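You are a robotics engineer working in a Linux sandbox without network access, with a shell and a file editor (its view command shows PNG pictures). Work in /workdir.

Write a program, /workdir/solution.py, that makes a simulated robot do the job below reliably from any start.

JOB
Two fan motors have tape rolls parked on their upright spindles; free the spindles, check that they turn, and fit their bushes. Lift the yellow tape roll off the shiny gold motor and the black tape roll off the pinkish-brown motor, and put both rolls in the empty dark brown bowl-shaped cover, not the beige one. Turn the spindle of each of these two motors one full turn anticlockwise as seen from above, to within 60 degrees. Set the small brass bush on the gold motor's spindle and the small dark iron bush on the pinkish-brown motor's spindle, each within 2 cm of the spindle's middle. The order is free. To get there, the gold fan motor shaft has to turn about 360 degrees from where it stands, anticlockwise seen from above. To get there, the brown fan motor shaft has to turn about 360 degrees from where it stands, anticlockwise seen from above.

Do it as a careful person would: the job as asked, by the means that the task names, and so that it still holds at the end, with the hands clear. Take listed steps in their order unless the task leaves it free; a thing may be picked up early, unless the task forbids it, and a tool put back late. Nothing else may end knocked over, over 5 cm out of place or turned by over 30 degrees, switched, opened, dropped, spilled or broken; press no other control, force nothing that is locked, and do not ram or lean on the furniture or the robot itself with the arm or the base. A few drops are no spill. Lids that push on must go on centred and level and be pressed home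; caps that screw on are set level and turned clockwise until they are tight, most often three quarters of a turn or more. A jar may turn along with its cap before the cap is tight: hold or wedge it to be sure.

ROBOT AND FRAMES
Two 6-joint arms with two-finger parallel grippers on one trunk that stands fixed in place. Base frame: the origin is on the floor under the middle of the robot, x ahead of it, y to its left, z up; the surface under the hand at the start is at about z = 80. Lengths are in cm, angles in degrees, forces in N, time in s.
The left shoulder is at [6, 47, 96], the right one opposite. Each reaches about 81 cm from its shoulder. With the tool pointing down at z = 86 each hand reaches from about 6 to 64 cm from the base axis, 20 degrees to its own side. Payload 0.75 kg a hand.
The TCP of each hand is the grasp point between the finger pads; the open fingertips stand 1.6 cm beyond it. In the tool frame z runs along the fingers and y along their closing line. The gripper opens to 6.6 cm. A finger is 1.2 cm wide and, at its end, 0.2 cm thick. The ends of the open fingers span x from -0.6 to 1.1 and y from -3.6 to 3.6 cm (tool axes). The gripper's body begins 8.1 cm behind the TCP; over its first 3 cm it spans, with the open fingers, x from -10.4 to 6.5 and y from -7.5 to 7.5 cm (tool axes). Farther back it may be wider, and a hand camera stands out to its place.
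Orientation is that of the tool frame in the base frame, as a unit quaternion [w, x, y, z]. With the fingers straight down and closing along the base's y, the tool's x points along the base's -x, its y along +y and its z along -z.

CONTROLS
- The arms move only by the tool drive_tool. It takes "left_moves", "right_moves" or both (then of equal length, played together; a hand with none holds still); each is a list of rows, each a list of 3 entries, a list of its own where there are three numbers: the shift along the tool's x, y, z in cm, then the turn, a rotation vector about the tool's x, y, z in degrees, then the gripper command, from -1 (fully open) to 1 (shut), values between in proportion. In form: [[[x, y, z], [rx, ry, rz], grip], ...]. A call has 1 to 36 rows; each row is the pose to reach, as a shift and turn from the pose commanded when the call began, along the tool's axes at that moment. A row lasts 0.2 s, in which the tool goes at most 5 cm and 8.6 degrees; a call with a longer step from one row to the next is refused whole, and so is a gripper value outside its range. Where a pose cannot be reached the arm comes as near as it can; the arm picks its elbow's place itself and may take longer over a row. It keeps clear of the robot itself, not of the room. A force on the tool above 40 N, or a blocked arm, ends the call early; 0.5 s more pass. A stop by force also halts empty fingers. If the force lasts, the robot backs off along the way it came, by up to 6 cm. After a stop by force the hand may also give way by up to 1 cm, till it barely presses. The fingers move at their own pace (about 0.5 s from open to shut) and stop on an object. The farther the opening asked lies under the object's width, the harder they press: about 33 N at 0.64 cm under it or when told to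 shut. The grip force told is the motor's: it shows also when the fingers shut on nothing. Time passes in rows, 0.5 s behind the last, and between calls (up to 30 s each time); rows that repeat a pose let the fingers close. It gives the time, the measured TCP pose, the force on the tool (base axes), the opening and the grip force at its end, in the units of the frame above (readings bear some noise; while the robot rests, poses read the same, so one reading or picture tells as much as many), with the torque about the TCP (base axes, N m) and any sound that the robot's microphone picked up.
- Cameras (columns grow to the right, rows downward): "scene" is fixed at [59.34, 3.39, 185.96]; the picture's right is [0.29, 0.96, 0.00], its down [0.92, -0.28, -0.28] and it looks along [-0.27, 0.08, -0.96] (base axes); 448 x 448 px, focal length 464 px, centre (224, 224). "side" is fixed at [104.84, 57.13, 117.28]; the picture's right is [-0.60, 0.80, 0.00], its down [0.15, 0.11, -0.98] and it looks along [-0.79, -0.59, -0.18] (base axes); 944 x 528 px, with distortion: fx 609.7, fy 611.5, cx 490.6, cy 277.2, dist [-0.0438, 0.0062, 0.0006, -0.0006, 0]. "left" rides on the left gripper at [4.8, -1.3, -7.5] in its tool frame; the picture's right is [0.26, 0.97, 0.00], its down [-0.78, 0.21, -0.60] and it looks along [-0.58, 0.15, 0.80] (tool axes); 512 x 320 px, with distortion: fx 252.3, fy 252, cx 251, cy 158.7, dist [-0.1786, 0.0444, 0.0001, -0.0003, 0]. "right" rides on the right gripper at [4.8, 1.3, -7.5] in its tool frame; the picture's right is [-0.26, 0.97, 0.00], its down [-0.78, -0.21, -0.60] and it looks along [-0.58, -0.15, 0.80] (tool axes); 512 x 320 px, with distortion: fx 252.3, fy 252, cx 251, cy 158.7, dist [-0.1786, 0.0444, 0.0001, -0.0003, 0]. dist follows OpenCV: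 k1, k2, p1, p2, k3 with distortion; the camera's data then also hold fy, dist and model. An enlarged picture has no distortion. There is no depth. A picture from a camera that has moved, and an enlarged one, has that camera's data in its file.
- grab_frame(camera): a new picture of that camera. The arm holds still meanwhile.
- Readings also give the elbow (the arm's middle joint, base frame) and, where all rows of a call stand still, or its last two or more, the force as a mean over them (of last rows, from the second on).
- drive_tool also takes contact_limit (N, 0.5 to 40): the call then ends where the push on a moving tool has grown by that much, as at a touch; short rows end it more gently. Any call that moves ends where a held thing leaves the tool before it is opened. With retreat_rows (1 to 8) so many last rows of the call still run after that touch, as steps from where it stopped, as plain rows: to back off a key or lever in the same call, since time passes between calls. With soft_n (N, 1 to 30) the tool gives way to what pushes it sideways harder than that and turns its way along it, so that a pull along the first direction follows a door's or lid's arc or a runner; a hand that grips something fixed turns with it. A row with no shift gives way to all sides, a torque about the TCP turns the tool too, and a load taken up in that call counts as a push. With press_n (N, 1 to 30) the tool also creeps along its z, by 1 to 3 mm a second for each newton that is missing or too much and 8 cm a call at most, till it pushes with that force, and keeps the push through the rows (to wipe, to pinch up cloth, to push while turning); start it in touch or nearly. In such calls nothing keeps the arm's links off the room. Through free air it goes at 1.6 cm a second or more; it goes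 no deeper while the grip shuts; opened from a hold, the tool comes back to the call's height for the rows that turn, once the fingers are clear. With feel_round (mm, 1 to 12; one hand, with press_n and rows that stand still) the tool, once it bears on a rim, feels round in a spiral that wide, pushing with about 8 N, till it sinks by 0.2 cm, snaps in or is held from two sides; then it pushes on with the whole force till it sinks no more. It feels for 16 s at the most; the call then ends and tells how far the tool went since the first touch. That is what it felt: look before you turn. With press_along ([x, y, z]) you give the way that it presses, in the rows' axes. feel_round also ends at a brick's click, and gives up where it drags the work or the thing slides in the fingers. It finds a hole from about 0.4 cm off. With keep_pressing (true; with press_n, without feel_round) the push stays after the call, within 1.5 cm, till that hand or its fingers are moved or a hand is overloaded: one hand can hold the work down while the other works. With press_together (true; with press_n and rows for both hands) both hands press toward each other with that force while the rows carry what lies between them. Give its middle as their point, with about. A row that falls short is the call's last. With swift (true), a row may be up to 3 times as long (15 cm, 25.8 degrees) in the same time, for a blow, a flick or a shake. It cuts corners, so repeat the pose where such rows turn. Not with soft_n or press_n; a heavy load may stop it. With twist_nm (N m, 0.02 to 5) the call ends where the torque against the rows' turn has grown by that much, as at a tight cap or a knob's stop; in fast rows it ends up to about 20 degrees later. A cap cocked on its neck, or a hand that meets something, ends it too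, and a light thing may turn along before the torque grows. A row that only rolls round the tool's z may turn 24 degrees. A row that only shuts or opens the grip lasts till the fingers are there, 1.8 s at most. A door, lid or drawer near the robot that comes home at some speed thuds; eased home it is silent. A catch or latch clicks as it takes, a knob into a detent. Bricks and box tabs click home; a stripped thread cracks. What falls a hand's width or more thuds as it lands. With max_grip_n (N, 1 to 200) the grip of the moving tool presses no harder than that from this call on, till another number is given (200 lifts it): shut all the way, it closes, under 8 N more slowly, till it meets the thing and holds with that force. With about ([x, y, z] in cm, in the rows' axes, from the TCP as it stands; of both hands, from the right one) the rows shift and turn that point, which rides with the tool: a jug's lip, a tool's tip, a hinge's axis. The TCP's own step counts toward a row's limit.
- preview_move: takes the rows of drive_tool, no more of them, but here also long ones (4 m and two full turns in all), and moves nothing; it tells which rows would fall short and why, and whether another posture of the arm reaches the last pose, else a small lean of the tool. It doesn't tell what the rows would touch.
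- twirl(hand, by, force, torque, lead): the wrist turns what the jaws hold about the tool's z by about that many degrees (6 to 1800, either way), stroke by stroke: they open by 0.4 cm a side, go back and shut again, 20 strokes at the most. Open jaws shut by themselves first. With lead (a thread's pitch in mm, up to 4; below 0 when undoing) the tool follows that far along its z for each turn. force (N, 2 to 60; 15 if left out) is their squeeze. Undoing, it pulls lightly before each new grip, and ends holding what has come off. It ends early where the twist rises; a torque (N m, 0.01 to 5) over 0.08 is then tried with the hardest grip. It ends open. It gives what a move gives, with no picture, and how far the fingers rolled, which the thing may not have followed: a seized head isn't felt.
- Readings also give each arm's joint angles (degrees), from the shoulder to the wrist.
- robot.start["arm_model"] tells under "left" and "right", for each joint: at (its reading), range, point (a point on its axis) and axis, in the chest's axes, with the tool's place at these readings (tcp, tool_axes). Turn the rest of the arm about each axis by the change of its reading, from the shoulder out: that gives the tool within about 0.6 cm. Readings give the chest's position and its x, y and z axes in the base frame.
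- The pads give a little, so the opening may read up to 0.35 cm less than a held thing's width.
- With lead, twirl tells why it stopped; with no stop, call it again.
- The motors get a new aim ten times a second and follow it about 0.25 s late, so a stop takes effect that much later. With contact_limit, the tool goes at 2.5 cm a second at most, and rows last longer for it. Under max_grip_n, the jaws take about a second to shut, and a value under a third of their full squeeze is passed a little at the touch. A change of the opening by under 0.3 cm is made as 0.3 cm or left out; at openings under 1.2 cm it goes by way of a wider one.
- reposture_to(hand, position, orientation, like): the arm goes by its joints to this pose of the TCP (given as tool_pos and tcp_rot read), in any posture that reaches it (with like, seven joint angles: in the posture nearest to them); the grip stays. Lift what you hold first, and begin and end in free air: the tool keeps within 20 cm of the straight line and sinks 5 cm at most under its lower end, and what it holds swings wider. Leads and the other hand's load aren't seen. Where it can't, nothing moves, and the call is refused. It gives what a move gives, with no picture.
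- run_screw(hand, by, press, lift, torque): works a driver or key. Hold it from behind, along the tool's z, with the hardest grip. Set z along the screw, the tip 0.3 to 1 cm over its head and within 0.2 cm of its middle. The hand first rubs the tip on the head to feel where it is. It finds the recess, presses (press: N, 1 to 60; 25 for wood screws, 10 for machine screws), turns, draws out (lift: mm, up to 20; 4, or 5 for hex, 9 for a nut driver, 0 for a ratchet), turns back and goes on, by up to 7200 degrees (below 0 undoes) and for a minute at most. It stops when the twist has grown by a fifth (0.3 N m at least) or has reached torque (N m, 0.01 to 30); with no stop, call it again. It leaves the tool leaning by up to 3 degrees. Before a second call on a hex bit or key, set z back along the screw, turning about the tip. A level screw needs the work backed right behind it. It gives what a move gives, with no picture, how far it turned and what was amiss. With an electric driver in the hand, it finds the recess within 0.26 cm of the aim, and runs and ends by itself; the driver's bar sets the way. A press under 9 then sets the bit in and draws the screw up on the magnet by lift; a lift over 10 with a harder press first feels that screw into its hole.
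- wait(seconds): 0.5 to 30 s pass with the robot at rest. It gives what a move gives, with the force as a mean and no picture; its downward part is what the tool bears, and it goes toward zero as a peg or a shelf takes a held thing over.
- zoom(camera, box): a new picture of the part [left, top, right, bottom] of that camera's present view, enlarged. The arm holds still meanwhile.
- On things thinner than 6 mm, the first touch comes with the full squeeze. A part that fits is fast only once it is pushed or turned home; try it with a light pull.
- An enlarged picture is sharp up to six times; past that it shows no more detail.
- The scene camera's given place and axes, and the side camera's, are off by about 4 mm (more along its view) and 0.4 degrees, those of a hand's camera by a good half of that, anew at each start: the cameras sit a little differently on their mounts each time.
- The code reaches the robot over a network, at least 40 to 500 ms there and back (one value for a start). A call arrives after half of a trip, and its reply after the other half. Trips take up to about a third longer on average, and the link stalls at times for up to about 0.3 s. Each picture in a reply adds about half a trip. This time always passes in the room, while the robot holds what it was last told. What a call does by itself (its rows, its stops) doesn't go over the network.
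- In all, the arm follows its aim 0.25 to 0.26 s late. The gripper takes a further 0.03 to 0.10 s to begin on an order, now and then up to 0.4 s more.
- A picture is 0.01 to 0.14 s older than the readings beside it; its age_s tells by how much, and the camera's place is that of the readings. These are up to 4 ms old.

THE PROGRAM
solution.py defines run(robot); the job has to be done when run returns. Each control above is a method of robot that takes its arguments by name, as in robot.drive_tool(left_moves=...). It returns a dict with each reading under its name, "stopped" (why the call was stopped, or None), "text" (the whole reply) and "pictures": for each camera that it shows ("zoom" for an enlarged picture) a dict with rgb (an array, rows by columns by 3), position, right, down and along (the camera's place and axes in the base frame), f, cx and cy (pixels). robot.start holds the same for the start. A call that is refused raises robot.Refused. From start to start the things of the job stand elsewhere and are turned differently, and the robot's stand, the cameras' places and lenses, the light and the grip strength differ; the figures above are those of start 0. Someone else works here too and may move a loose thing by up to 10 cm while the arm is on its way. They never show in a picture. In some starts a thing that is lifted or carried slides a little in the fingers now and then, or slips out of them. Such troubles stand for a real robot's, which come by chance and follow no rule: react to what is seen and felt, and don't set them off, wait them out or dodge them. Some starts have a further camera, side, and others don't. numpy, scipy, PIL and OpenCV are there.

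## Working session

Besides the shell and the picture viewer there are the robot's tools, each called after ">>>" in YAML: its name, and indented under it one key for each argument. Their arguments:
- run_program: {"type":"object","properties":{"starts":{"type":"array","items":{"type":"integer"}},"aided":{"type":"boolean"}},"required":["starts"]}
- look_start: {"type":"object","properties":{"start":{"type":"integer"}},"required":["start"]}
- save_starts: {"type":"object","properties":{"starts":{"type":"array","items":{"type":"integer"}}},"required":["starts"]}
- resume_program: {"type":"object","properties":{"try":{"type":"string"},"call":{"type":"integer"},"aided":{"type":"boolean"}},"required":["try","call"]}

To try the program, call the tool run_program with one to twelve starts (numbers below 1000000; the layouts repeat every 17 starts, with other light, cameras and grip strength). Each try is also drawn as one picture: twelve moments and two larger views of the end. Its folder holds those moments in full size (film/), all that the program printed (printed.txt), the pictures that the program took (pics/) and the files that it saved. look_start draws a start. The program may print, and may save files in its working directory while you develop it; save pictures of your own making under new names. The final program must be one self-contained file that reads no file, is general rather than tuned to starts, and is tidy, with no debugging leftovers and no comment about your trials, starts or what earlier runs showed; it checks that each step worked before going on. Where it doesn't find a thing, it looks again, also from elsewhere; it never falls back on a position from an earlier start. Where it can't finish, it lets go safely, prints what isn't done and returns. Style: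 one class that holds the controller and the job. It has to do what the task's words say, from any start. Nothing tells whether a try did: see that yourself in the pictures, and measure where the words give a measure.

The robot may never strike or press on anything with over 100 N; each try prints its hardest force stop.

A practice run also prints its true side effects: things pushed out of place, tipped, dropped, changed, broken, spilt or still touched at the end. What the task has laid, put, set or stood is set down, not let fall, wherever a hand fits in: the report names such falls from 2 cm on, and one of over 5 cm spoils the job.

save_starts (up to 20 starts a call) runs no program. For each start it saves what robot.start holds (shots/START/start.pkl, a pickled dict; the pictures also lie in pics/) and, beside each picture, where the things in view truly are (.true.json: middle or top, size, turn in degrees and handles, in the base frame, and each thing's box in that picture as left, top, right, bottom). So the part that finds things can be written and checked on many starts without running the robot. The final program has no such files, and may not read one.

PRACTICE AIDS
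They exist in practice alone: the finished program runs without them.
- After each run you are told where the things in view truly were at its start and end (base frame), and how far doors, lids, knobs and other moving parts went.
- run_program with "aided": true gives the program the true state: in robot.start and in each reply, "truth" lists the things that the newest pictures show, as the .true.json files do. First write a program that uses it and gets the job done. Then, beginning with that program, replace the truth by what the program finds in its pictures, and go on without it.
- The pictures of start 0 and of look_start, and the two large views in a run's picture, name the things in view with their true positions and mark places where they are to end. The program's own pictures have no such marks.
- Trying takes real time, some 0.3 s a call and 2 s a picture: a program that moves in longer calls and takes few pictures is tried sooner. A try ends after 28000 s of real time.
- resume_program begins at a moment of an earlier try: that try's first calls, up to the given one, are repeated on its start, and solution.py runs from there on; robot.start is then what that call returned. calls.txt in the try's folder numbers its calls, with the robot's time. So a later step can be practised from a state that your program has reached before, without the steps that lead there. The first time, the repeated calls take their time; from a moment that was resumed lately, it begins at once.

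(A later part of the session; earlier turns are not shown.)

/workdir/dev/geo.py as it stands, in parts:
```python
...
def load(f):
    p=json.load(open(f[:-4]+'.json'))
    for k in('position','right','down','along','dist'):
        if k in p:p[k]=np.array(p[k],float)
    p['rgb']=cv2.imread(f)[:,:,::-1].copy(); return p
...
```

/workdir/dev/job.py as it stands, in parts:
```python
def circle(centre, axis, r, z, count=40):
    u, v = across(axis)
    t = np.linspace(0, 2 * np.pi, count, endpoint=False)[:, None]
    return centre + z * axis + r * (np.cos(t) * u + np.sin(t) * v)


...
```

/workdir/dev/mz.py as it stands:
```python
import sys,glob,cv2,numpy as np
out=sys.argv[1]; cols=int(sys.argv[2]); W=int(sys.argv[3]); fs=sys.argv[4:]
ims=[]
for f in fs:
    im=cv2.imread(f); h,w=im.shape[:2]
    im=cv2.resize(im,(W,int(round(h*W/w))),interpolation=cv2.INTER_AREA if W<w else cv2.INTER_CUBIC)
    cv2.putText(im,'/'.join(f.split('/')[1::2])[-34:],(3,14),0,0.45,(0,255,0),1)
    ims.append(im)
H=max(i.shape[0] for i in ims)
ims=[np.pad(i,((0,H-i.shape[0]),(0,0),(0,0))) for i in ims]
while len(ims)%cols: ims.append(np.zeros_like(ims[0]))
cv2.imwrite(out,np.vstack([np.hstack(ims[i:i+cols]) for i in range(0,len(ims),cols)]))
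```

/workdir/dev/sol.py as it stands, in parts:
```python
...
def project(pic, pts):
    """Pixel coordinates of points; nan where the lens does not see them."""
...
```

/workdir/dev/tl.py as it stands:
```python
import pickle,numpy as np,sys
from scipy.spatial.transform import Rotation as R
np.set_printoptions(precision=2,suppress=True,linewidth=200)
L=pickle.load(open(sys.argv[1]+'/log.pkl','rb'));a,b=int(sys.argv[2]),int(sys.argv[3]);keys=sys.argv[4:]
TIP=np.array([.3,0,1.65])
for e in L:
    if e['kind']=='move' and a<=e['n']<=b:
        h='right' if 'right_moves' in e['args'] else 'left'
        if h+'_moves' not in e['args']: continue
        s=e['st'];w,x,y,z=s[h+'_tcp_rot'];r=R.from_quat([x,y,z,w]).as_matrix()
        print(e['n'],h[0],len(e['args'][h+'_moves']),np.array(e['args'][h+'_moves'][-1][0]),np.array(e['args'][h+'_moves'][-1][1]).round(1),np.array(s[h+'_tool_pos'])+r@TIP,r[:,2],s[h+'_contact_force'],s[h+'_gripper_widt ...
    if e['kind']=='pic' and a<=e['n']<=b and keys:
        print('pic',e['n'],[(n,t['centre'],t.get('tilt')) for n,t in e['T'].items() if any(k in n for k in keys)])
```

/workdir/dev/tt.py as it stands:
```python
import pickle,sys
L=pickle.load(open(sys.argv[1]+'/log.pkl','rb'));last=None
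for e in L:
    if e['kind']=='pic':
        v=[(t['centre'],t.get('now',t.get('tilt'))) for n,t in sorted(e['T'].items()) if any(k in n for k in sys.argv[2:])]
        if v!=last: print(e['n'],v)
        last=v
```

>>> run_program:
  starts: [0,1,2,5,6,7]
  aided: true

```text
start 0: the program ran to its end; ended at 305 s after 199 calls; force stops 0; side effects: none; picture: runs/013_start0/film.png
truly, at the start (base frame, cm): yellow tape roll middle [53.5, 30.2, 87.3], turned -90.0 degrees; cover top [37.0, 9.0, 80.4], turned -90.0 degrees; insulating tape roll middle [48.0, -12.0, 89.3], turned -90.0 degrees; gold fan motor shaft middle [53.5, 30.2, 87.9], turned to 0.0 degrees (shut 0.0, open 360.0); brown fan motor shaft middle [48.0, -12.0, 89.5], turned to 0.0 degrees (shut 0.0, open 360.0); brass shaft bush middle [25.5, 13.5, 80.7], turned 94.0 degrees; gold fan motor middle [53.5, 30.2, 83.3], turned -70.0 degrees; iron shaft bush middle [33.3, -10.1, 80.7], turned 64.0 degrees; brown fan motor middle [48.0, -12.0, 84.2], turned -90.0 degrees; scorched motor cover middle [37.0, 9.0, 82.2], turned -90.0 degrees; yellow screwdriver middle [33.5, 27.3, 81.2], turned 85.0 degrees; teal nose pliers middle [35.0, 36.5, 80.8], turned -5.0 degrees; teal nose pliers handle middle [33.3, 38.8, 81.6], turned to 1.0 degrees (shut 0.0, open 34.0); red nose pliers middle [35.5, 39.5, 80.5], turned -15.0 degrees; red nose pliers handle middle [34.6, 41.9, 80.5], turned to 2.0 degrees (shut 0.0, open 34.0); threading wire middle [59.3, 17.9, 80.5], turned -90.0 degrees
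truly, at the end (base frame, cm): yellow tape roll middle [36.0, 6.0, 82.2], turned 174.0 degrees; cover top [37.0, 8.8, 80.4], turned -89.0 degrees; insulating tape roll middle [38.0, 10.6, 82.3], turned -67.0 degrees; gold fan motor shaft middle [53.5, 30.1, 87.9], turned to 364.8 degrees (shut 0.0, open 360.0); brown fan motor shaft middle [48.0, -12.0, 89.5], turned to 351.9 degrees (shut 0.0, open 360.0); brass shaft bush middle [53.5, 30.1, 87.1], turned 136.0 degrees; gold fan motor middle [53.5, 30.1, 83.3], turned -70.0 degrees; iron shaft bush middle [47.9, -12.0, 89.1], turned 67.0 degrees; brown fan motor middle [48.0, -12.0, 84.2], turned -90.0 degrees; water bottle middle [34.7, 64.7, 94.9], turned -30.0 degrees; pink combination pliers middle [32.8, 50.6, 80.7], turned -19.0 degrees; pink combination pliers handle middle [31.7, 53.9, 80.7], turned to 5.0 degrees (shut 0.0, open 34.0); slate fan motor shaft middle [51.8, 50.5, 92.0], turned to 0.0 degrees (shut 0.0, open 360.0); teal nose pliers handle middle [33.3, 38.8, 81.6], turned to 1.0 degrees (shut 0.0, open 34.0); red nose pliers handle middle [34.6, 41.9, 80.5], turned to 2.0 degrees (shut 0.0, open 34.0); red nose pliers middle [35.5, 39.5, 80.5], turned -15.0 degrees
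truly, parts that move: gold fan motor shaft turns from 0 (shut) to 360 (open) degrees: 0 at the start, 0 to 364.8 on the way, 364.8 at the end; brown fan motor shaft turns from 0 (shut) to 360 (open) degrees: 0 at the start, 0 to 370.1 on the way, 351.9 at the end; teal nose pliers handle turns from 0 (shut) to 34 (open) degrees: 1 at the start, 1 to 1 on the way, 1 at the end; red nose pliers handle turns from 0 (shut) to 34 (open) degrees: 2 at the start, 2 to 2 on the way, 2 at the end; pink combination pliers handle turns from 0 (shut) to 34 (open) degrees: 5 at the start, 5 to 5 on the way, 5 at the end; slate fan motor shaft turns from 0 (shut) to 360 (open) degrees: 0 at the start, 0 to 0 on the way, 0 at the end; tool drawer slides from 0 (shut) to 300 (open) mm: 0 at the start, 0 to 0 on the way, 0 at the end; capacitor drawer slides from 0 (shut) to 300 (open) mm: 0 at the start, 0 to 0 on the way, 0 at the end
the brass bush is not where it was looked for; trying again
the brass bush slipped out of the fingers; trying again

start 1: the program ran to its end; ended at 264 s after 199 calls; force stops 0; side effects: none; picture: runs/013_start1/film.png
truly, at the start (base frame, cm): yellow tape roll middle [58.5, 30.2, 87.3], turned -90.0 degrees; cover top [33.3, 4.5, 80.4], turned 1.0 degrees; insulating tape roll middle [53.0, -12.0, 89.3], turned -90.0 degrees; gold fan motor shaft middle [58.5, 30.2, 87.9], turned to 0.0 degrees (shut 0.0, open 360.0); brown fan motor shaft middle [53.0, -12.0, 89.5], turned to 0.0 degrees (shut 0.0, open 360.0); brass shaft bush middle [29.5, 16.3, 80.7], turned -49.0 degrees; gold fan motor middle [58.5, 30.2, 83.3], turned -70.0 degrees; iron shaft bush middle [29.4, -11.1, 80.7], turned 176.0 degrees;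 brown fan motor middle [53.0, -12.0, 84.2], turned -90.0 degrees; scorched motor cover middle [33.3, 4.5, 82.2], turned 1.0 degrees; yellow screwdriver middle [38.5, 27.3, 81.2], turned 85.0 degrees; teal nose pliers middle [40.0, 36.5, 80.8], turned -5.0 degrees; teal nose pliers handle middle [38.3, 38.8, 81.6], turned to 1.0 degrees (shut 0.0, open 34.0); red nose pliers middle [40.5, 39.5, 80.5], turned -15.0 degrees; red nose pliers handle middle [39.6, 41.9, 80.5], turned to 2.0 degrees (shut 0.0, open 34.0)
truly, at the end (base frame, cm): yellow tape roll middle [32.0, 1.9, 82.0], turned 170.0 degrees; cover top [33.3, 4.5, 80.4], turned 1.0 degrees; insulating tape roll middle [33.3, 4.5, 83.9], turned -27.0 degrees; gold fan motor shaft middle [58.7, 30.3, 87.9], turned to 350.7 degrees (shut 0.0, open 360.0); brown fan motor shaft middle [53.0, -12.0, 89.5], turned to 369.8 degrees (shut 0.0, open 360.0); brass shaft bush middle [58.7, 30.2, 87.1], turned -17.0 degrees; gold fan motor middle [58.7, 30.3, 83.3], turned -70.0 degrees; iron shaft bush middle [52.9, -12.0, 89.1], turned 150.0 degrees; brown fan motor middle [53.0, -12.0, 84.2], turned -90.0 degrees; bottle cap middle [39.7, 64.7, 109.3], turned -30.0 degrees; water bottle middle [39.7, 64.7, 94.9], turned -30.0 degrees; pink combination pliers middle [37.8, 50.6, 80.7], turned -19.0 degrees; pink combination pliers handle middle [36.7, 53.9, 80.7], turned to 5.0 degrees (shut 0.0, open 34.0); teal nose pliers handle middle [38.3, 38.8, 81.6], turned to 1.0 degrees (shut 0.0, open 34.0); red nose pliers handle middle [39.6, 41.9, 80.5], turned to 2.0 degrees (shut 0.0, open 34.0); red nose pliers middle [40.5, 39.5, 80.5], turned -15.0 degrees
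truly, parts that move: gold fan motor shaft turns from 0 (shut) to 360 (open) degrees: 0 at the start, 0 to 370.5 on the way, 350.7 at the end; brown fan motor shaft turns from 0 (shut) to 360 (open) degrees: 0 at the start, 0 to 369.8 on the way, 369.8 at the end; teal nose pliers handle turns from 0 (shut) to 34 (open) degrees: 1 at the start, 1 to 1 on the way, 1 at the end; red nose pliers handle turns from 0 (shut) to 34 (open) degrees: 2 at the start, 2 to 2 on the way, 2 at the end; pink combination pliers handle turns from 0 (shut) to 34 (open) degrees: 5 at the start, 5 to 5 on the way, 5 at the end; tool drawer slides from 0 (shut) to 300 (open) mm: 0 at the start, 0 to 0 on the way, 0 at the end; capacitor drawer slides from 0 (shut) to 300 (open) mm: 0 at the start, 0 to 0 on the way, 0 at the end; slate fan motor shaft turns from 0 (shut) to 360 (open) degrees: 0 at the start, 0 to 0 on the way, 0 at the end

start 2: the program ran to its end; ended at 280 s after 196 calls; force stops 0; side effects: none; picture: runs/013_start2/film.png
truly, at the start (base frame, cm): yellow tape roll middle [53.5, 30.2, 87.3], turned -90.0 degrees; cover top [34.3, 7.2, 80.4], turned -10.0 degrees; insulating tape roll middle [48.0, -12.0, 89.3], turned -90.0 degrees; gold fan motor shaft middle [53.5, 30.2, 87.9], turned to 0.0 degrees (shut 0.0, open 360.0); brown fan motor shaft middle [48.0, -12.0, 89.5], turned to 0.0 degrees (shut 0.0, open 360.0); brass shaft bush middle [34.9, 19.2, 80.7], turned 8.0 degrees; gold fan motor middle [53.5, 30.2, 83.3], turned -70.0 degrees; iron shaft bush middle [22.9, -7.4, 80.7], turned -179.0 degrees; brown fan motor middle [48.0, -12.0, 84.2], turned -90.0 degrees; yellow screwdriver middle [33.5, 27.3, 81.2], turned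 85.0 degrees; scorched motor cover middle [34.3, 7.2, 82.2], turned -10.0 degrees; teal nose pliers middle [35.0, 36.5, 80.8], turned -5.0 degrees; teal nose pliers handle middle [33.3, 38.8, 81.6], turned to 1.0 degrees (shut 0.0, open 34.0); red nose pliers middle [35.5, 39.5, 80.5], turned -15.0 degrees; red nose pliers handle middle [34.6, 41.9, 80.5], turned to 2.0 degrees (shut 0.0, open 34.0); slate fan motor shaft middle [51.8, 50.5, 92.0], turned to 0.0 degrees (shut 0.0, open 360.0)
truly, at the end (base frame, cm): yellow tape roll middle [33.0, 4.5, 82.0], turned 175.0 degrees; cover top [34.3, 7.2, 80.4], turned -10.0 degrees; insulating tape roll middle [35.2, 9.1, 82.3], turned -68.0 degrees; gold fan motor shaft middle [53.5, 30.2, 87.9], turned to 368.2 degrees (shut 0.0, open 360.0); brown fan motor shaft middle [48.0, -11.9, 89.5], turned to 369.6 degrees (shut 0.0, open 360.0); brass shaft bush middle [53.6, 30.2, 87.1], turned 48.0 degrees; gold fan motor middle [53.5, 30.2, 83.3], turned -70.0 degrees; iron shaft bush middle [48.0, -12.0, 89.1], turned 162.0 degrees; brown fan motor middle [48.0, -11.9, 84.2], turned -90.0 degrees; bottle cap middle [34.7, 64.7, 109.3], turned -30.0 degrees; water bottle middle [34.7, 64.7, 94.9], turned -30.0 degrees; pink combination pliers middle [32.8, 50.6, 80.7], turned -19.0 degrees; pink combination pliers handle middle [31.7, 53.9, 80.7], turned to 5.0 degrees (shut 0.0, open 34.0); slate fan motor shaft middle [51.8, 50.5, 92.0], turned to 0.0 degrees (shut 0.0, open 360.0); teal nose pliers handle middle [33.3, 38.8, 81.6], turned to 1.0 degrees (shut 0.0, open 34.0); red nose pliers handle middle [34.6, 41.9, 80.5], turned to 2.0 degrees (shut 0.0, open 34.0)
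truly, parts that move: gold fan motor shaft turns from 0 (shut) to 360 (open) degrees: 0 at the start, 0 to 368.2 on the way, 368.2 at the end; brown fan motor shaft turns from 0 (shut) to 360 (open) degrees: 0 at the start, 0 to 370.6 on the way, 369.6 at the end; teal nose pliers handle turns from 0 (shut) to 34 (open) degrees: 1 at the start, 1 to 1 on the way, 1 at the end; red nose pliers handle turns from 0 (shut) to 34 (open) degrees: 2 at the start, 2 to 2 on the way, 2 at the end; slate fan motor shaft turns from 0 (shut) to 360 (open) degrees: 0 at the start, 0 to 0 on the way, 0 at the end; pink combination pliers handle turns from 0 (shut) to 34 (open) degrees: 5 at the start, 5 to 5 on the way, 5 at the end; tool drawer slides from 0 (shut) to 300 (open) mm: 0 at the start, 0 to 0 on the way, 0 at the end; capacitor drawer slides from 0 (shut) to 300 (open) mm: 0 at the start, 0 to 0 on the way, 0 at the end

start 5: the program ran to its end; ended at 256 s after 175 calls; force stops 0; side effects: none; picture: runs/013_start5/film.png
truly, at the start (base frame, cm): yellow tape roll middle [53.5, 30.2, 87.3], turned -90.0 degrees; cover top [37.0, 9.0, 80.4], turned -90.0 degrees; insulating tape roll middle [48.0, -12.0, 89.3], turned -90.0 degrees; gold fan motor shaft middle [53.5, 30.2, 87.9], turned to 0.0 degrees (shut 0.0, open 360.0); brown fan motor shaft middle [48.0, -12.0, 89.5], turned to 0.0 degrees (shut 0.0, open 360.0); brass shaft bush middle [24.5, 15.5, 80.7], turned 130.0 degrees; gold fan motor middle [53.5, 30.2, 83.3], turned -70.0 degrees; iron shaft bush middle [28.0, -11.7, 80.7], turned -66.0 degrees; brown fan motor middle [48.0, -12.0, 84.2], turned -90.0 degrees; yellow screwdriver middle [33.5, 27.3, 81.2], turned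 85.0 degrees; scorched motor cover middle [37.0, 9.0, 82.2], turned -90.0 degrees; teal nose pliers middle [35.0, 36.5, 80.8], turned -5.0 degrees; teal nose pliers handle middle [33.3, 38.8, 81.6], turned to 1.0 degrees (shut 0.0, open 34.0); red nose pliers middle [35.5, 39.5, 80.5], turned -15.0 degrees; red nose pliers handle middle [34.6, 41.9, 80.5], turned to 2.0 degrees (shut 0.0, open 34.0); slate fan motor shaft middle [51.8, 50.5, 92.0], turned to 0.0 degrees (shut 0.0, open 360.0)
truly, at the end (base frame, cm): yellow tape roll middle [34.9, 6.5, 82.0], turned 174.0 degrees; cover top [36.6, 8.9, 80.4], turned -93.0 degrees; insulating tape roll middle [36.6, 8.9, 83.9], turned -21.0 degrees; gold fan motor shaft middle [53.8, 30.2, 87.9], turned to 356.5 degrees (shut 0.0, open 360.0); brown fan motor shaft middle [47.9, -12.1, 89.5], turned to 368.1 degrees (shut 0.0, open 360.0); brass shaft bush middle [53.7, 30.2, 87.1], turned 168.0 degrees; gold fan motor middle [53.8, 30.2, 83.3], turned -70.0 degrees; iron shaft bush middle [47.9, -12.1, 89.1], turned -77.0 degrees; brown fan motor middle [47.9, -12.1, 84.2], turned -90.0 degrees; bottle cap middle [34.7, 64.7, 109.3], turned -30.0 degrees; water bottle middle [34.7, 64.7, 94.9], turned -30.0 degrees; pink combination pliers middle [32.8, 50.6, 80.7], turned -19.0 degrees; pink combination pliers handle middle [31.7, 53.9, 80.7], turned to 5.0 degrees (shut 0.0, open 34.0); slate fan motor shaft middle [51.8, 50.5, 92.0], turned to 0.0 degrees (shut 0.0, open 360.0); teal nose pliers handle middle [33.3, 38.8, 81.6], turned to 1.0 degrees (shut 0.0, open 34.0); red nose pliers handle middle [34.6, 41.9, 80.5], turned to 2.0 degrees (shut 0.0, open 34.0)
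truly, parts that move: gold fan motor shaft turns from 0 (shut) to 360 (open) degrees: 0 at the start, 0 to 367.3 on the way, 356.5 at the end; brown fan motor shaft turns from 0 (shut) to 360 (open) degrees: 0 at the start, 0 to 368.1 on the way, 368.1 at the end; teal nose pliers handle turns from 0 (shut) to 34 (open) degrees: 1 at the start, 1 to 1 on the way, 1 at the end; red nose pliers handle turns from 0 (shut) to 34 (open) degrees: 2 at the start, 2 to 2 on the way, 2 at the end; slate fan motor shaft turns from 0 (shut) to 360 (open) degrees: 0 at the start, 0 to 0 on the way, 0 at the end; pink combination pliers handle turns from 0 (shut) to 34 (open) degrees: 5 at the start, 5 to 5 on the way, 5 at the end; tool drawer slides from 0 (shut) to 300 (open) mm: 0 at the start, 0 to 0 on the way, 0 at the end; capacitor drawer slides from 0 (shut) to 300 (open) mm: 0 at the start, 0 to 0 on the way, 0 at the end

start 6: the program ran to its end; ended at 278 s after 180 calls; force stops 0; side effects: none; picture: runs/013_start6/film.png
truly, at the start (base frame, cm): yellow tape roll middle [53.5, 30.2, 87.3], turned -90.0 degrees; cover top [37.0, 9.0, 80.4], turned -90.0 degrees; insulating tape roll middle [48.0, -12.0, 89.3], turned -90.0 degrees; gold fan motor shaft middle [53.5, 30.2, 87.9], turned to 0.0 degrees (shut 0.0, open 360.0); brown fan motor shaft middle [48.0, -12.0, 89.5], turned to 0.0 degrees (shut 0.0, open 360.0); brass shaft bush middle [22.8, 14.1, 80.7], turned -48.0 degrees; gold fan motor middle [53.5, 30.2, 83.3], turned -70.0 degrees; iron shaft bush middle [30.6, -2.2, 80.7], turned 176.0 degrees; brown fan motor middle [48.0, -12.0, 84.2], turned -90.0 degrees; yellow screwdriver middle [33.5, 27.3, 81.2], turned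 85.0 degrees; teal nose pliers middle [35.0, 36.5, 80.8], turned -5.0 degrees; teal nose pliers handle middle [33.3, 38.8, 81.6], turned to 1.0 degrees (shut 0.0, open 34.0); red nose pliers middle [35.5, 39.5, 80.5], turned -15.0 degrees; scorched motor cover middle [37.0, 9.0, 82.2], turned -90.0 degrees; red nose pliers handle middle [34.6, 41.9, 80.5], turned to 2.0 degrees (shut 0.0, open 34.0); slate fan motor shaft middle [51.8, 50.5, 92.0], turned to 0.0 degrees (shut 0.0, open 360.0)
truly, at the end (base frame, cm): yellow tape roll middle [35.4, 6.5, 82.0], turned 176.0 degrees; cover top [37.0, 9.0, 80.4], turned -90.0 degrees; insulating tape roll middle [37.0, 9.0, 83.9], turned -29.0 degrees; gold fan motor shaft middle [53.7, 30.3, 87.9], turned to 362.2 degrees (shut 0.0, open 360.0); brown fan motor shaft middle [47.9, -12.1, 89.5], turned to 366.3 degrees (shut 0.0, open 360.0); brass shaft bush middle [53.7, 30.3, 87.1], turned 4.0 degrees; gold fan motor middle [53.7, 30.3, 83.3], turned -70.0 degrees; iron shaft bush middle [47.9, -12.1, 89.1], turned 153.0 degrees; brown fan motor middle [47.9, -12.1, 84.2], turned -90.0 degrees; bottle cap middle [34.7, 64.7, 109.3], turned -30.0 degrees; water bottle middle [34.7, 64.7, 94.9], turned -30.0 degrees; pink combination pliers middle [32.8, 50.6, 80.7], turned -19.0 degrees; pink combination pliers handle middle [31.7, 53.9, 80.7], turned to 5.0 degrees (shut 0.0, open 34.0); slate fan motor shaft middle [51.8, 50.5, 92.0], turned to 0.0 degrees (shut 0.0, open 360.0); teal nose pliers handle middle [33.3, 38.8, 81.6], turned to 1.0 degrees (shut 0.0, open 34.0); red nose pliers handle middle [34.6, 41.9, 80.5], turned to 2.0 degrees (shut 0.0, open 34.0)
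truly, parts that move: gold fan motor shaft turns from 0 (shut) to 360 (open) degrees: 0 at the start, 0 to 369.1 on the way, 362.2 at the end; brown fan motor shaft turns from 0 (shut) to 360 (open) degrees: 0 at the start, 0 to 366.3 on the way, 366.3 at the end; teal nose pliers handle turns from 0 (shut) to 34 (open) degrees: 1 at the start, 1 to 1 on the way, 1 at the end; red nose pliers handle turns from 0 (shut) to 34 (open) degrees: 2 at the start, 2 to 2 on the way, 2 at the end; slate fan motor shaft turns from 0 (shut) to 360 (open) degrees: 0 at the start, 0 to 0 on the way, 0 at the end; pink combination pliers handle turns from 0 (shut) to 34 (open) degrees: 5 at the start, 5 to 5 on the way, 5 at the end; tool drawer slides from 0 (shut) to 300 (open) mm: 0 at the start, 0 to 0 on the way, 0 at the end; capacitor drawer slides from 0 (shut) to 300 (open) mm: 0 at the start, 0 to 0 on the way, 0 at the end

start 7: the program ran to its end; ended at 245 s after 183 calls; force stops 0; side effects: none; picture: runs/013_start7/film.png
truly, at the start (base frame, cm): yellow tape roll middle [53.5, 30.2, 87.3], turned -90.0 degrees; cover top [34.9, 6.1, 80.4], turned 88.0 degrees; insulating tape roll middle [48.0, -12.0, 89.3], turned -90.0 degrees; gold fan motor shaft middle [53.5, 30.2, 87.9], turned to 0.0 degrees (shut 0.0, open 360.0); brown fan motor shaft middle [48.0, -12.0, 89.5], turned to 0.0 degrees (shut 0.0, open 360.0); brass shaft bush middle [23.5, 19.2, 80.7], turned 110.0 degrees; gold fan motor middle [53.5, 30.2, 83.3], turned -70.0 degrees; iron shaft bush middle [28.3, -9.6, 80.7], turned -117.0 degrees; brown fan motor middle [48.0, -12.0, 84.2], turned -90.0 degrees; yellow screwdriver middle [33.5, 27.3, 81.2], turned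 85.0 degrees; scorched motor cover middle [34.9, 6.1, 82.2], turned 88.0 degrees; teal nose pliers middle [35.0, 36.5, 80.8], turned -5.0 degrees; teal nose pliers handle middle [33.3, 38.8, 81.6], turned to 1.0 degrees (shut 0.0, open 34.0); red nose pliers middle [35.5, 39.5, 80.5], turned -15.0 degrees; red nose pliers handle middle [34.6, 41.9, 80.5], turned to 2.0 degrees (shut 0.0, open 34.0); slate fan motor shaft middle [51.8, 50.5, 92.0], turned to 0.0 degrees (shut 0.0, open 360.0)
truly, at the end (base frame, cm): yellow tape roll middle [33.2, 3.1, 82.2], turned 177.0 degrees; cover top [34.7, 5.8, 80.4], turned 90.0 degrees; insulating tape roll middle [35.0, 7.8, 82.3], turned -66.0 degrees; gold fan motor shaft middle [53.5, 30.2, 87.9], turned to 350.1 degrees (shut 0.0, open 360.0); brown fan motor shaft middle [48.1, -11.9, 89.5], turned to 388.2 degrees (shut 0.0, open 360.0); brass shaft bush middle [53.4, 30.2, 87.1], turned 149.0 degrees; gold fan motor middle [53.5, 30.2, 83.3], turned -70.0 degrees; iron shaft bush middle [48.1, -11.9, 89.1], turned -140.0 degrees; brown fan motor middle [48.1, -11.9, 84.2], turned -90.0 degrees; bottle cap middle [34.7, 64.7, 109.3], turned -30.0 degrees; water bottle middle [34.7, 64.7, 94.9], turned -30.0 degrees; pink combination pliers middle [32.8, 50.6, 80.7], turned -19.0 degrees; pink combination pliers handle middle [31.7, 53.9, 80.7], turned to 5.0 degrees (shut 0.0, open 34.0); slate fan motor shaft middle [51.8, 50.5, 92.0], turned to 0.0 degrees (shut 0.0, open 360.0); teal nose pliers handle middle [33.3, 38.8, 81.6], turned to 1.0 degrees (shut 0.0, open 34.0); red nose pliers handle middle [34.6, 41.9, 80.5], turned to 2.0 degrees (shut 0.0, open 34.0)
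truly, parts that move: gold fan motor shaft turns from 0 (shut) to 360 (open) degrees: 0 at the start, 0 to 366.8 on the way, 350.1 at the end; brown fan motor shaft turns from 0 (shut) to 360 (open) degrees: 0 at the start, 0 to 388.2 on the way, 388.2 at the end; teal nose pliers handle turns from 0 (shut) to 34 (open) degrees: 1 at the start, 1 to 1 on the way, 1 at the end; red nose pliers handle turns from 0 (shut) to 34 (open) degrees: 2 at the start, 2 to 2 on the way, 2 at the end; slate fan motor shaft turns from 0 (shut) to 360 (open) degrees: 0 at the start, 0 to 0 on the way, 0 at the end; pink combination pliers handle turns from 0 (shut) to 34 (open) degrees: 5 at the start, 5 to 5 on the way, 5 at the end; capacitor drawer slides from 0 (shut) to 300 (open) mm: 0 at the start, 0 to 0 on the way, 0 at the end
```

```bash
cd /workdir && for s in 0 1 2 5 6 7; do echo "== $s"; grep -E "TROUB|THREAD|SEAT|placed|spot cover|STOP" runs/013_start$s/notes.txt | cut -c1-130; done; for s in 1 5; do python3 dev/tt.py runs/013_start$s insul | head -12; done; python3 dev/mz.py /tmp/a.png 3 512 runs/013_start{1,5,6}/film/04*.png >/dev/null; ls runs/013_start1/pics | head -20
```

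```text
== 0
[25 28s] spot cover [36.91 8.69 79.73] [2.63 -0.75] 0.66 0.39 [132 118 102] 62.00
[28 33s] placed [0.15 -0.02 -0.03] [3.1, 6.2, 5.7]
[83 124s] THREAD [-0.41 -0.01 0.23] -> [0.04 -0.02 -1.06] [-15.2, -12.5, -2.8]
[87 128s] SEAT [-0.00 0.02 -0.08]
[103 153s] spot cover [36.79 8.29 80.50] [1.56 2.48] 0.56 0.36 [148 109 96.85] 86.00
[106 158s] placed [0.09 0.11 -0.03] [4.0, -1.8, 5.6]
[149 234s] TROUBLE the brass bush is not where it was looked for
[166 259s] STOP stopped in row 5 (left hand): the held thing left the tool; the commanded pose is now the measured one
[166 259s] TROUBLE the brass bush slipped out of the fingers
[193 295s] THREAD [-0.09 0.03 0.36] -> [-0.01 0.01 -0.95] [-18.3, 6.2, -1.4]
[197 299s] SEAT [-0.03 -0.00 0.11]
== 1
[28 27s] spot cover [32.76 5.52 80.90] [0.27 -1.76] 0.62 0.30 [85.00 70.17 69.37] 63.00
[31 31s] placed [0.10 -0.03 0.04] [2.8, 4.1, 5.3]
[96 122s] THREAD [0.14 0.00 0.33] -> [0.07 -0.04 -0.88] [-17.3, -12.4, -2.3]
[100 126s] SEAT [0.01 0.04 -0.07]
[120 153s] spot cover [33.66 4.54 79.12] [-2.07 -2.42] 0.68 0.41 [79.00 67.56 67.69] 59.00
[125 158s] placed [-0.19 -0.16 0.41] [5.9, -13.6, 16.2]
[193 254s] THREAD [-0.26 0.02 0.40] -> [-0.01 -0.02 -0.94] [-22.1, 9.2, -2.3]
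[197 258s] SEAT [-0.02 -0.04 0.15]
== 2
[26 28s] spot cover [33.91 7.71 80.95] [3.55 -3.69] 0.67 0.28 [146 120 101] 67.00
[29 32s] placed [0.08 0.11 -0.03] [4.2, 6.8, 6.0]
[102 138s] THREAD [-0.51 0.00 -0.12] -> [0.02 -0.02 -0.89] [-18.9, -13.6, -4.7]
[106 142s] SEAT [0.02 0.01 -0.06]
[124 168s] spot cover [34.25 6.33 80.13] [-0.33 2.74] 0.63 0.33 [115 94.35 86.10] 71.00
[127 173s] placed [0.02 0.12 -0.21] [-0.1, 1.5, 4.9]
[190 270s] THREAD [-0.20 0.00 0.48] -> [-0.01 0.01 -0.97] [-16.8, 5.1, -1.7]
[194 275s] SEAT [0.03 0.02 0.13]
== 5
[27 26s] spot cover [37.15 8.75 79.16] [-2.84 2.13] 0.68 0.50 [141 114 98.55] 68.00
[31 32s] placed [0.02 -0.05 0.16] [2.1, 4.7, 6.9]
[87 120s] THREAD [-0.34 -0.01 0.26] -> [0.04 0.01 -0.92] [-18.1, -16.8, -3.0]
[91 124s] SEAT [0.03 0.00 -0.05]
[108 149s] spot cover [37.32 9.42 79.44] [-2.87 -1.54] 0.59 0.34 [138 102 90.39] 72.00
[111 153s] placed [-0.03 -0.27 0.52] [2.4, -4.6, 5.0]
[169 246s] THREAD [-0.13 -0.02 0.42] -> [0.01 -0.03 -0.95] [-20.8, 9.3, -3.6]
[173 251s] SEAT [-0.02 0.00 0.06]
== 6
[35 33s] spot cover [36.62 9.28 79.66] [-0.65 0.17] 0.59 0.39 [161 134 115] 80.00
[39 38s] placed [0.00 0.15 0.00] [4.1, 8.7, 7.5]
[92 131s] THREAD [-0.28 -0.02 0.63] -> [0.04 0.01 -0.97] [-17.4, -16.1, -4.1]
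[96 135s] SEAT [0.05 0.06 -0.08]
[115 165s] spot cover [37.40 9.24 79.50] [-1.61 -1.13] 0.62 0.34 [136 101 85.06] 71.00
[119 171s] placed [0.17 0.16 0.06] [2.7, -4.6, 8.5]
[174 267s] THREAD [-0.28 0.01 0.54] -> [0.05 -0.02 -1.15] [-19.9, 7.3, -2.5]
[178 272s] SEAT [0.01 -0.02 0.19]
== 7
[30 26s] spot cover [34.41 6.12 80.57] [2.40 -2.16] 0.73 0.27 [93.12 77.06 75.09] 76.00
[34 31s] placed [-0.17 0.19 -0.12] [4.2, 5.1, 4.8]
[97 119s] THREAD [-0.41 0.03 0.13] -> [0.01 -0.02 -0.95] [-16.1, -14.0, -2.8]
[101 122s] SEAT [0.03 0.04 -0.04]
[119 146s] spot cover [34.63 5.96 80.04] [1.80 0.66] 0.69 0.40 [122 98.00 91.91] 84.00
[122 150s] placed [0.16 0.14 -0.04] [2.7, -1.5, 4.2]
[177 235s] THREAD [-0.17 -0.01 0.55] -> [-0.01 0.01 -0.97] [-21.1, 8.2, -2.8]
[181 240s] SEAT [-0.01 -0.02 0.10]
3 [([53.0, -12.0, 89.3], 0)]
28 [([31.2, -0.6, 89.1], 2)]
30 [([33.9, 5.9, 86.9], 1)]
35 [([34.4, 6.3, 82.3], 5)]
129 [([33.3, 4.5, 83.9], 92)]
3 [([48.0, -12.0, 89.3], 0)]
27 [([34.8, 3.9, 89.0], 4)]
30 [([37.8, 10.3, 86.2], 0)]
35 [([38.3, 10.6, 82.3], 7)]
115 [([36.6, 8.9, 83.9], 95)]
000_left.json
000_left.png
000_right.json
000_right.png
000_scene.json
000_scene.png
000_side.json
000_side.png
004_scene.json
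004_scene.png
005_zoom.json
005_zoom.png
006_scene.json
006_scene.png
007_zoom.json
007_zoom.png
008_scene.json
008_scene.png
009_zoom.json
009_zoom.png
```

```bash
cd /workdir && python3 dev/fv.py /tmp/a.png 3 512 013_start1:120,124,130 013_start5:108,110,116 013_start6:115,118,124 013_start7:119,121,126; python3 dev/tl.py runs/013_start5 108 116; python3 dev/tt.py runs/013_start5 yellow\ tape scorched| tail -6
```

```text
109 l 4 [-8.36 -0.06  2.73] [-3.8  2.1  0.2] [35.89  7.03 85.34] [ 0.06  0.01 -1.  ] [-10.5, 16.7, 0.3] 3.61 
111 l 8 [-0.61 -0.59  4.29] [ 0.7  0.6 -0.3] [35.45  5.97 81.95] [ 0.07  0.01 -1.  ] [2.4, -4.6, 5.0] 3.59 
112 l 1 [0 0 0] [0 0 0] [35.6   6.29 81.28] [ 0.07  0.01 -1.  ] [3.6, -5.2, 5.1] 4.81 
113 l 8 [  0.28   0.95 -10.37] [-2.5 -1.2 -0. ] [35.7   6.39 89.18] [ 0.07  0.02 -1.  ] [-0.6, 1.2, -9.9] 4.81 
114 l 1 [0 0 0] [0 0 0] [35.64  6.33 89.27] [ 0.07  0.02 -1.  ] [-1.2, 1.9, -10.4] 6.6 
116 l 2 [ 0.16  0.31 -4.76] [ 0.  -0.1 -0.2] [35.68  6.23 94.02] [ 0.07  0.02 -1.  ] [-1.3, 1.3, -9.3] 6.6 
3 [([37.0, 9.0, 82.2], 0), ([53.5, 30.2, 87.3], 0)]
108 [([37.0, 9.0, 82.2], 0), ([40.1, 14.3, 89.2], 4)]
110 [([37.0, 9.0, 82.2], 0), ([35.9, 7.7, 85.9], 1)]
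115 [([36.6, 8.9, 82.2], 0), ([34.9, 6.5, 82.0], 24)]
```

View /tmp/a.png

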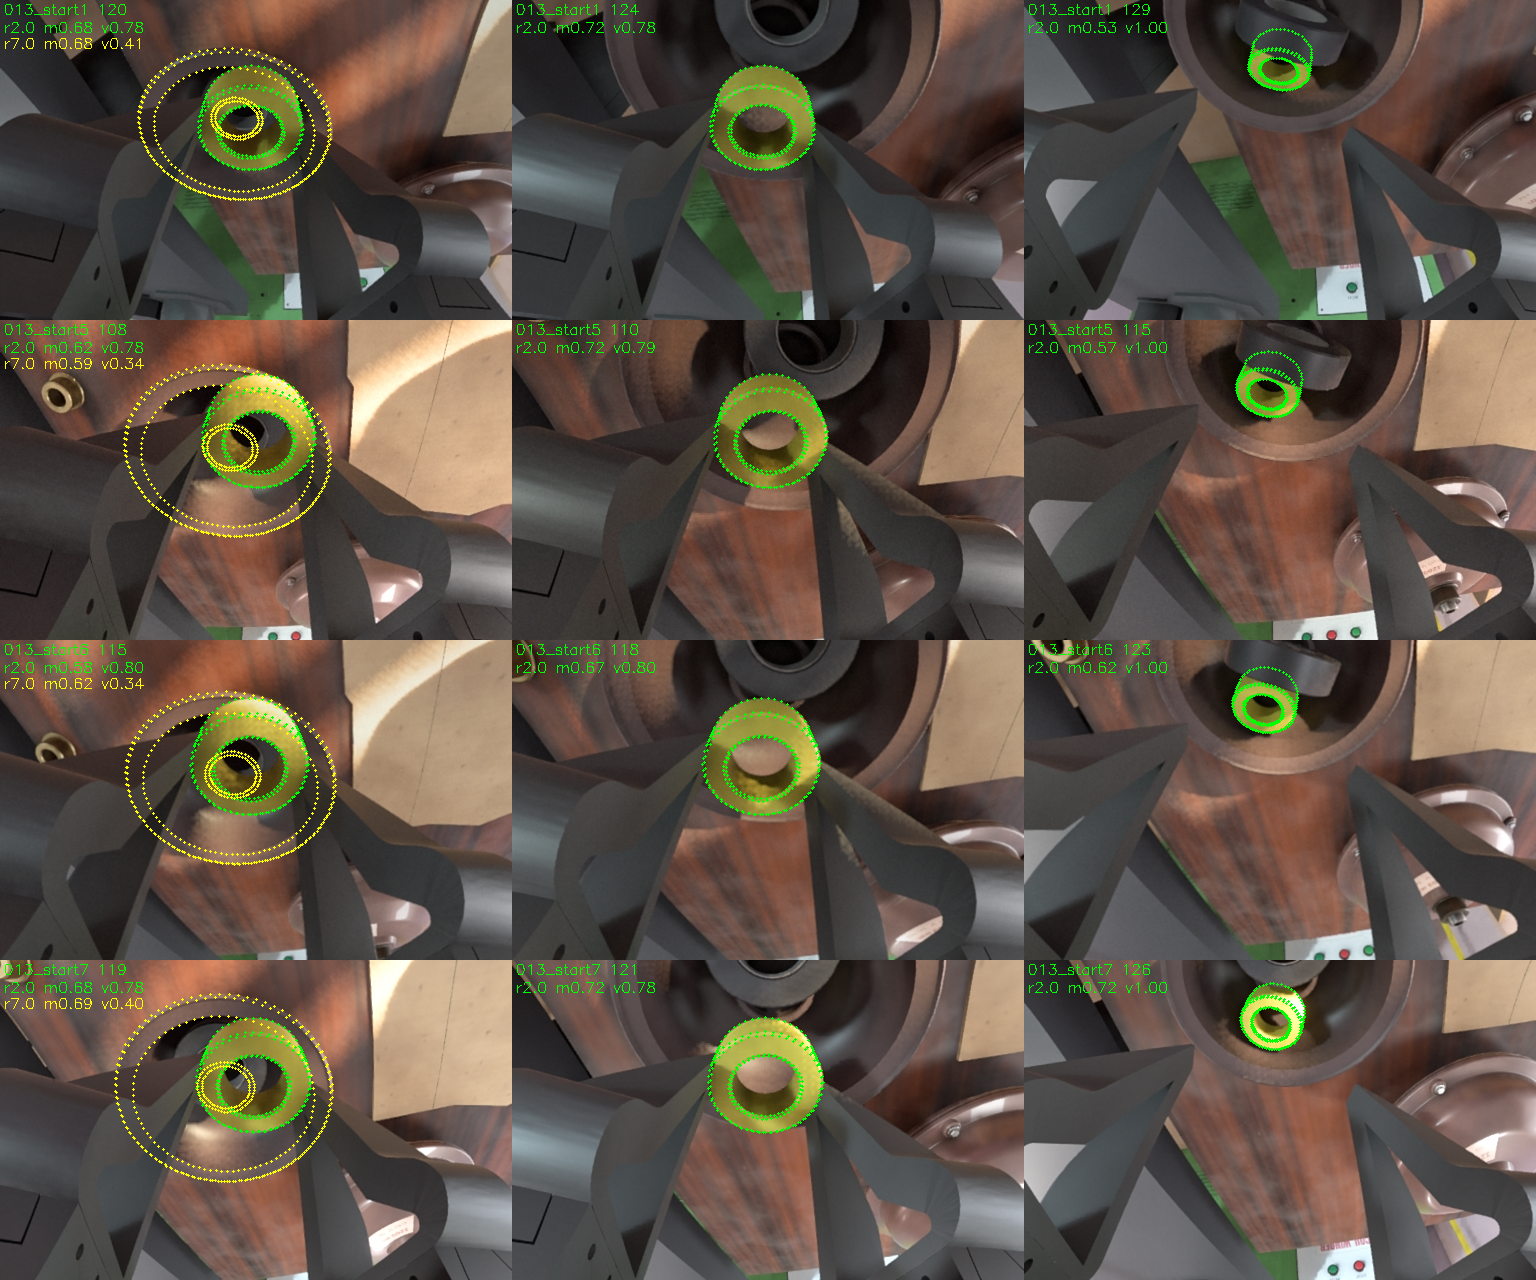

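```bash
cd /workdir && for r in runs/012_* runs/013_*; do echo "$r: $(grep -E 'in hand|gripped' $r/notes.txt | awk '{if($3=="gripped") printf " | %s(%s)",$4,$2; else printf " %s",$7}' | tr -d ']')"; done; sed -n '/^\[160/,/^\[182/p' runs/013_start0/notes.txt | cut -c1-150;  grep -E "^\[16[0-9]|^\[17" runs/013_start0/notes.txt | cut -c1-150; python3 dev/tt.py runs/013_start0 brass; python3 dev/tl.py runs/013_start0 163 167; for b in brass iron; do echo $b; cat runs/013_*/notes.txt | grep "spot $b" | sed 's/[][]//g' | awk '{printf "%.2f/%.2f ", $(NF-2)/$NF, $(NF-1)/$(NF-2)}'; echo; done
```

```text
runs/012_start3:  | black(25s) 1.90 1.91 | iron(112s) 1.86 1.87 1.86 1.86 | yellow(149s) 1.99 1.97 | brass(261s) 1.89 1.88 1.89
runs/012_start4:  | black(29s) 2.16 2.17 | iron(151s) 2.14 2.13 2.12 2.15 | yellow(195s) 1.76 1.77 | brass(304s) 1.95 1.95 1.96
runs/013_start0:  | black(23s) 1.97 1.99 | iron(108s) 2.03 2.03 2.04 2.04 | yellow(146s) 2.31 2.30 | brass(256s) | brass(280s) 1.87 1.87 1.86 1.85
runs/013_start1:  | black(22s) 2.26 2.24 | iron(99s) 1.93 1.93 1.94 1.94 1.93 1.93 | yellow(146s) 2.12 2.13 | brass(239s) 2.02 2.02 2.02 2.03
runs/013_start2:  | black(23s) 1.94 1.95 | iron(121s) 1.89 1.90 1.91 1.91 | yellow(161s) 2.02 2.00 | brass(257s) 1.88 1.88 1.89 1.88
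runs/013_start5:  | black(22s) 2.07 2.05 | iron(104s) 1.90 1.90 1.91 1.91 | yellow(141s) 1.99 2.00 | brass(230s) 1.86 1.86 1.86 1.84
runs/013_start6:  | black(28s) 2.07 2.04 | iron(119s) 1.93 1.94 1.95 | yellow(157s) 2.08 2.11 | brass(252s) 1.80 1.80 1.80 1.82
runs/013_start7:  | black(22s) 2.28 2.24 | iron(104s) 2.04 2.06 2.04 2.05 | yellow(139s) 1.88 1.86 | brass(223s) 1.89 1.89 1.88 1.88
[162 252s] spot brass bush [27.73 22.43 80.09] [1.90 2.05] 0.77 1.00 [167 146 105] 80.00
[165 256s] gripped brass bush 2.34
[166 259s] STOP stopped in row 5 (left hand): the held thing left the tool; the commanded pose is now the measured one
[166 259s] TROUBLE the brass bush slipped out of the fingers
[171 265s] survey brass bush [27.66 22.17 80.00] 0.68 [231 200 148] 99.00
[175 271s] spot brass bush [27.43 21.84 80.00] [2.04 1.09] 0.56 1.00 [205 175 124] 80.00
[175 271s] grip 0 0 0.00
[179 275s] spot brass bush [27.71 22.11 80.08] [1.91 1.92] 0.76 1.00 [179 155 110] 80.00
3 [([25.5, 13.5, 80.7], 0)]
149 [([27.0, 18.9, 80.7], 0)]
152 [([28.1, 22.7, 80.7], 0)]
170 [([28.1, 22.4, 80.7], 0)]
186 [([52.6, 30.2, 91.2], 10)]
188 [([53.0, 30.3, 90.4], 10)]
191 [([53.2, 30.3, 90.4], 10)]
193 [([53.5, 30.2, 89.1], 1)]
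197 [([53.5, 30.1, 87.1], 0)]
163 l 2 [0.16 0.48 0.87] [ 0.4 -0.6 -0.1] [27.8  22.5  81.85] [-0.03 -0.03 -1.  ] [0.2, -2.3, 5.1] 4.2 
164 l 5 [ 0.01 -0.22  1.48] [ 0.  -0.   0.3] [27.64 22.46 80.42] [-0.04 -0.04 -1.  ] [1.8, -1.5, 5.9] 4.2 
165 l 1 [0 0 0] [0 0 0] [27.61 22.48 80.37] [-0.04 -0.04 -1.  ] [-0.8, 1.7, 4.6] 2.34 
166 l 5 [-0.8  -0.12 -4.52] [-0.5 -2.6  0.1] [27.74 22.4  83.57] [-0.03 -0.04 -1.  ] [1.8, -0.7, 1.8] 0.0 stopped in row 5 (left hand): the held thing left the tool; the commanded pose is now the measured one
167 l 1 [0 0 0] [0 0 0] [27.74 22.4  83.57] [-0.03 -0.04 -1.  ] [0.0, 0.5, 0.6] 3.99 
brass
1.80/0.72 2.00/0.70 1.82/0.72 2.19/0.71 1.94/0.71 1.34/0.69 1.32/0.70 1.23/0.70 1.35/0.71 1.18/0.71 1.90/0.74 2.07/0.75 2.22/0.76 1.31/0.71 1.34/0.72 1.30/0.72 1.67/0.73 1.40/0.73 1.75/0.75 1.81/0.76 1.04/0.74 1.12/0.72 1.18/0.72 1.35/0.72 1.33/0.78 1.80/0.72 1.63/0.71 1.01/0.67 1.12/0.68 1.04/0.68 1.22/0.70 1.13/0.69 1.90/0.73 1.64/0.72 1.13/0.69 1.17/0.69 1.23/0.70 1.36/0.70 1.24/0.74 1.82/0.73 1.62/0.72 1.20/0.72 1.10/0.71 1.07/0.71 1.23/0.72 1.24/0.73 
iron
0.87/0.87 0.76/0.86 0.77/0.86 0.71/0.86 0.80/0.86 0.77/0.87 0.86/0.87 0.78/0.86 0.70/0.85 0.73/0.85 0.75/0.85 0.74/0.85 0.76/0.86 0.81/0.85 0.77/0.87 0.85/0.87 1.06/0.86 0.86/0.86 0.66/0.86 0.71/0.85 0.73/0.83 0.64/0.85 0.92/0.86 0.92/0.86 0.67/0.86 0.77/0.86 0.73/0.86 0.77/0.85 0.65/0.86 0.84/0.86 0.87/0.80 0.89/0.79 0.69/0.85 0.67/0.88 0.62/0.86 0.80/0.88 0.89/0.86 0.81/0.84 0.83/0.87 0.64/0.82 0.67/0.83 0.60/0.83 0.59/0.83 0.80/0.85 
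```

```bash
cd /workdir && grep -h "spot black" runs/013_*/notes.txt | awk -F'[][]' '$4 ~ / 8[01]\./' | cut -c1-120; cat > /tmp/p.py <<'E'
import sys,pickle,cv2,numpy as np
sys.path.insert(0,'/workdir/dev');import sol
ims=[]
for st in (0,1,12):
    s=pickle.load(open(f'/workdir/shots/{st}/start.pkl','rb'))
    for cam in ('scene','side'):
        if cam not in s['pictures']: ims.append(np.zeros((448,560,3),np.uint8)); continue
        p=s['pictures'][cam]; im=np.ascontiguousarray(p['rgb'][:,:,::-1])
        for x,z,c in ((17,80,(0,255,0)),(17,84,(0,255,255)),(22,80,(255,0,0))):
            for u in sol.project(p,[[x,y,z] for y in range(-40,50,3)]):
                if np.isfinite(u).all(): cv2.circle(im,(int(u[0]),int(u[1])),1,c,-1)
        if cam=='side': im=im[80:528,250:810]
        ims.append(im)
cv2.imwrite('/tmp/a.png',np.vstack([np.hstack(ims[i:i+2]) for i in (0,2,4)]))
E
python3 /tmp/p.py
```

```text
[32 38s] spot black roll [37.68 10.58 81.45] [5.32 3.26] 0.85 0.52 [69.12 68.77 67.31] 82.00
[35 36s] spot black roll [38.68 10.22 80.91] [1.34 9.15] 0.77 0.66 [106 93.33 81.22] 93.00
[43 44s] spot black roll [37.88 10.87 81.39] [-1.65 4.24] 0.78 0.50 [83.45 78.48 73.82] 94.00
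```

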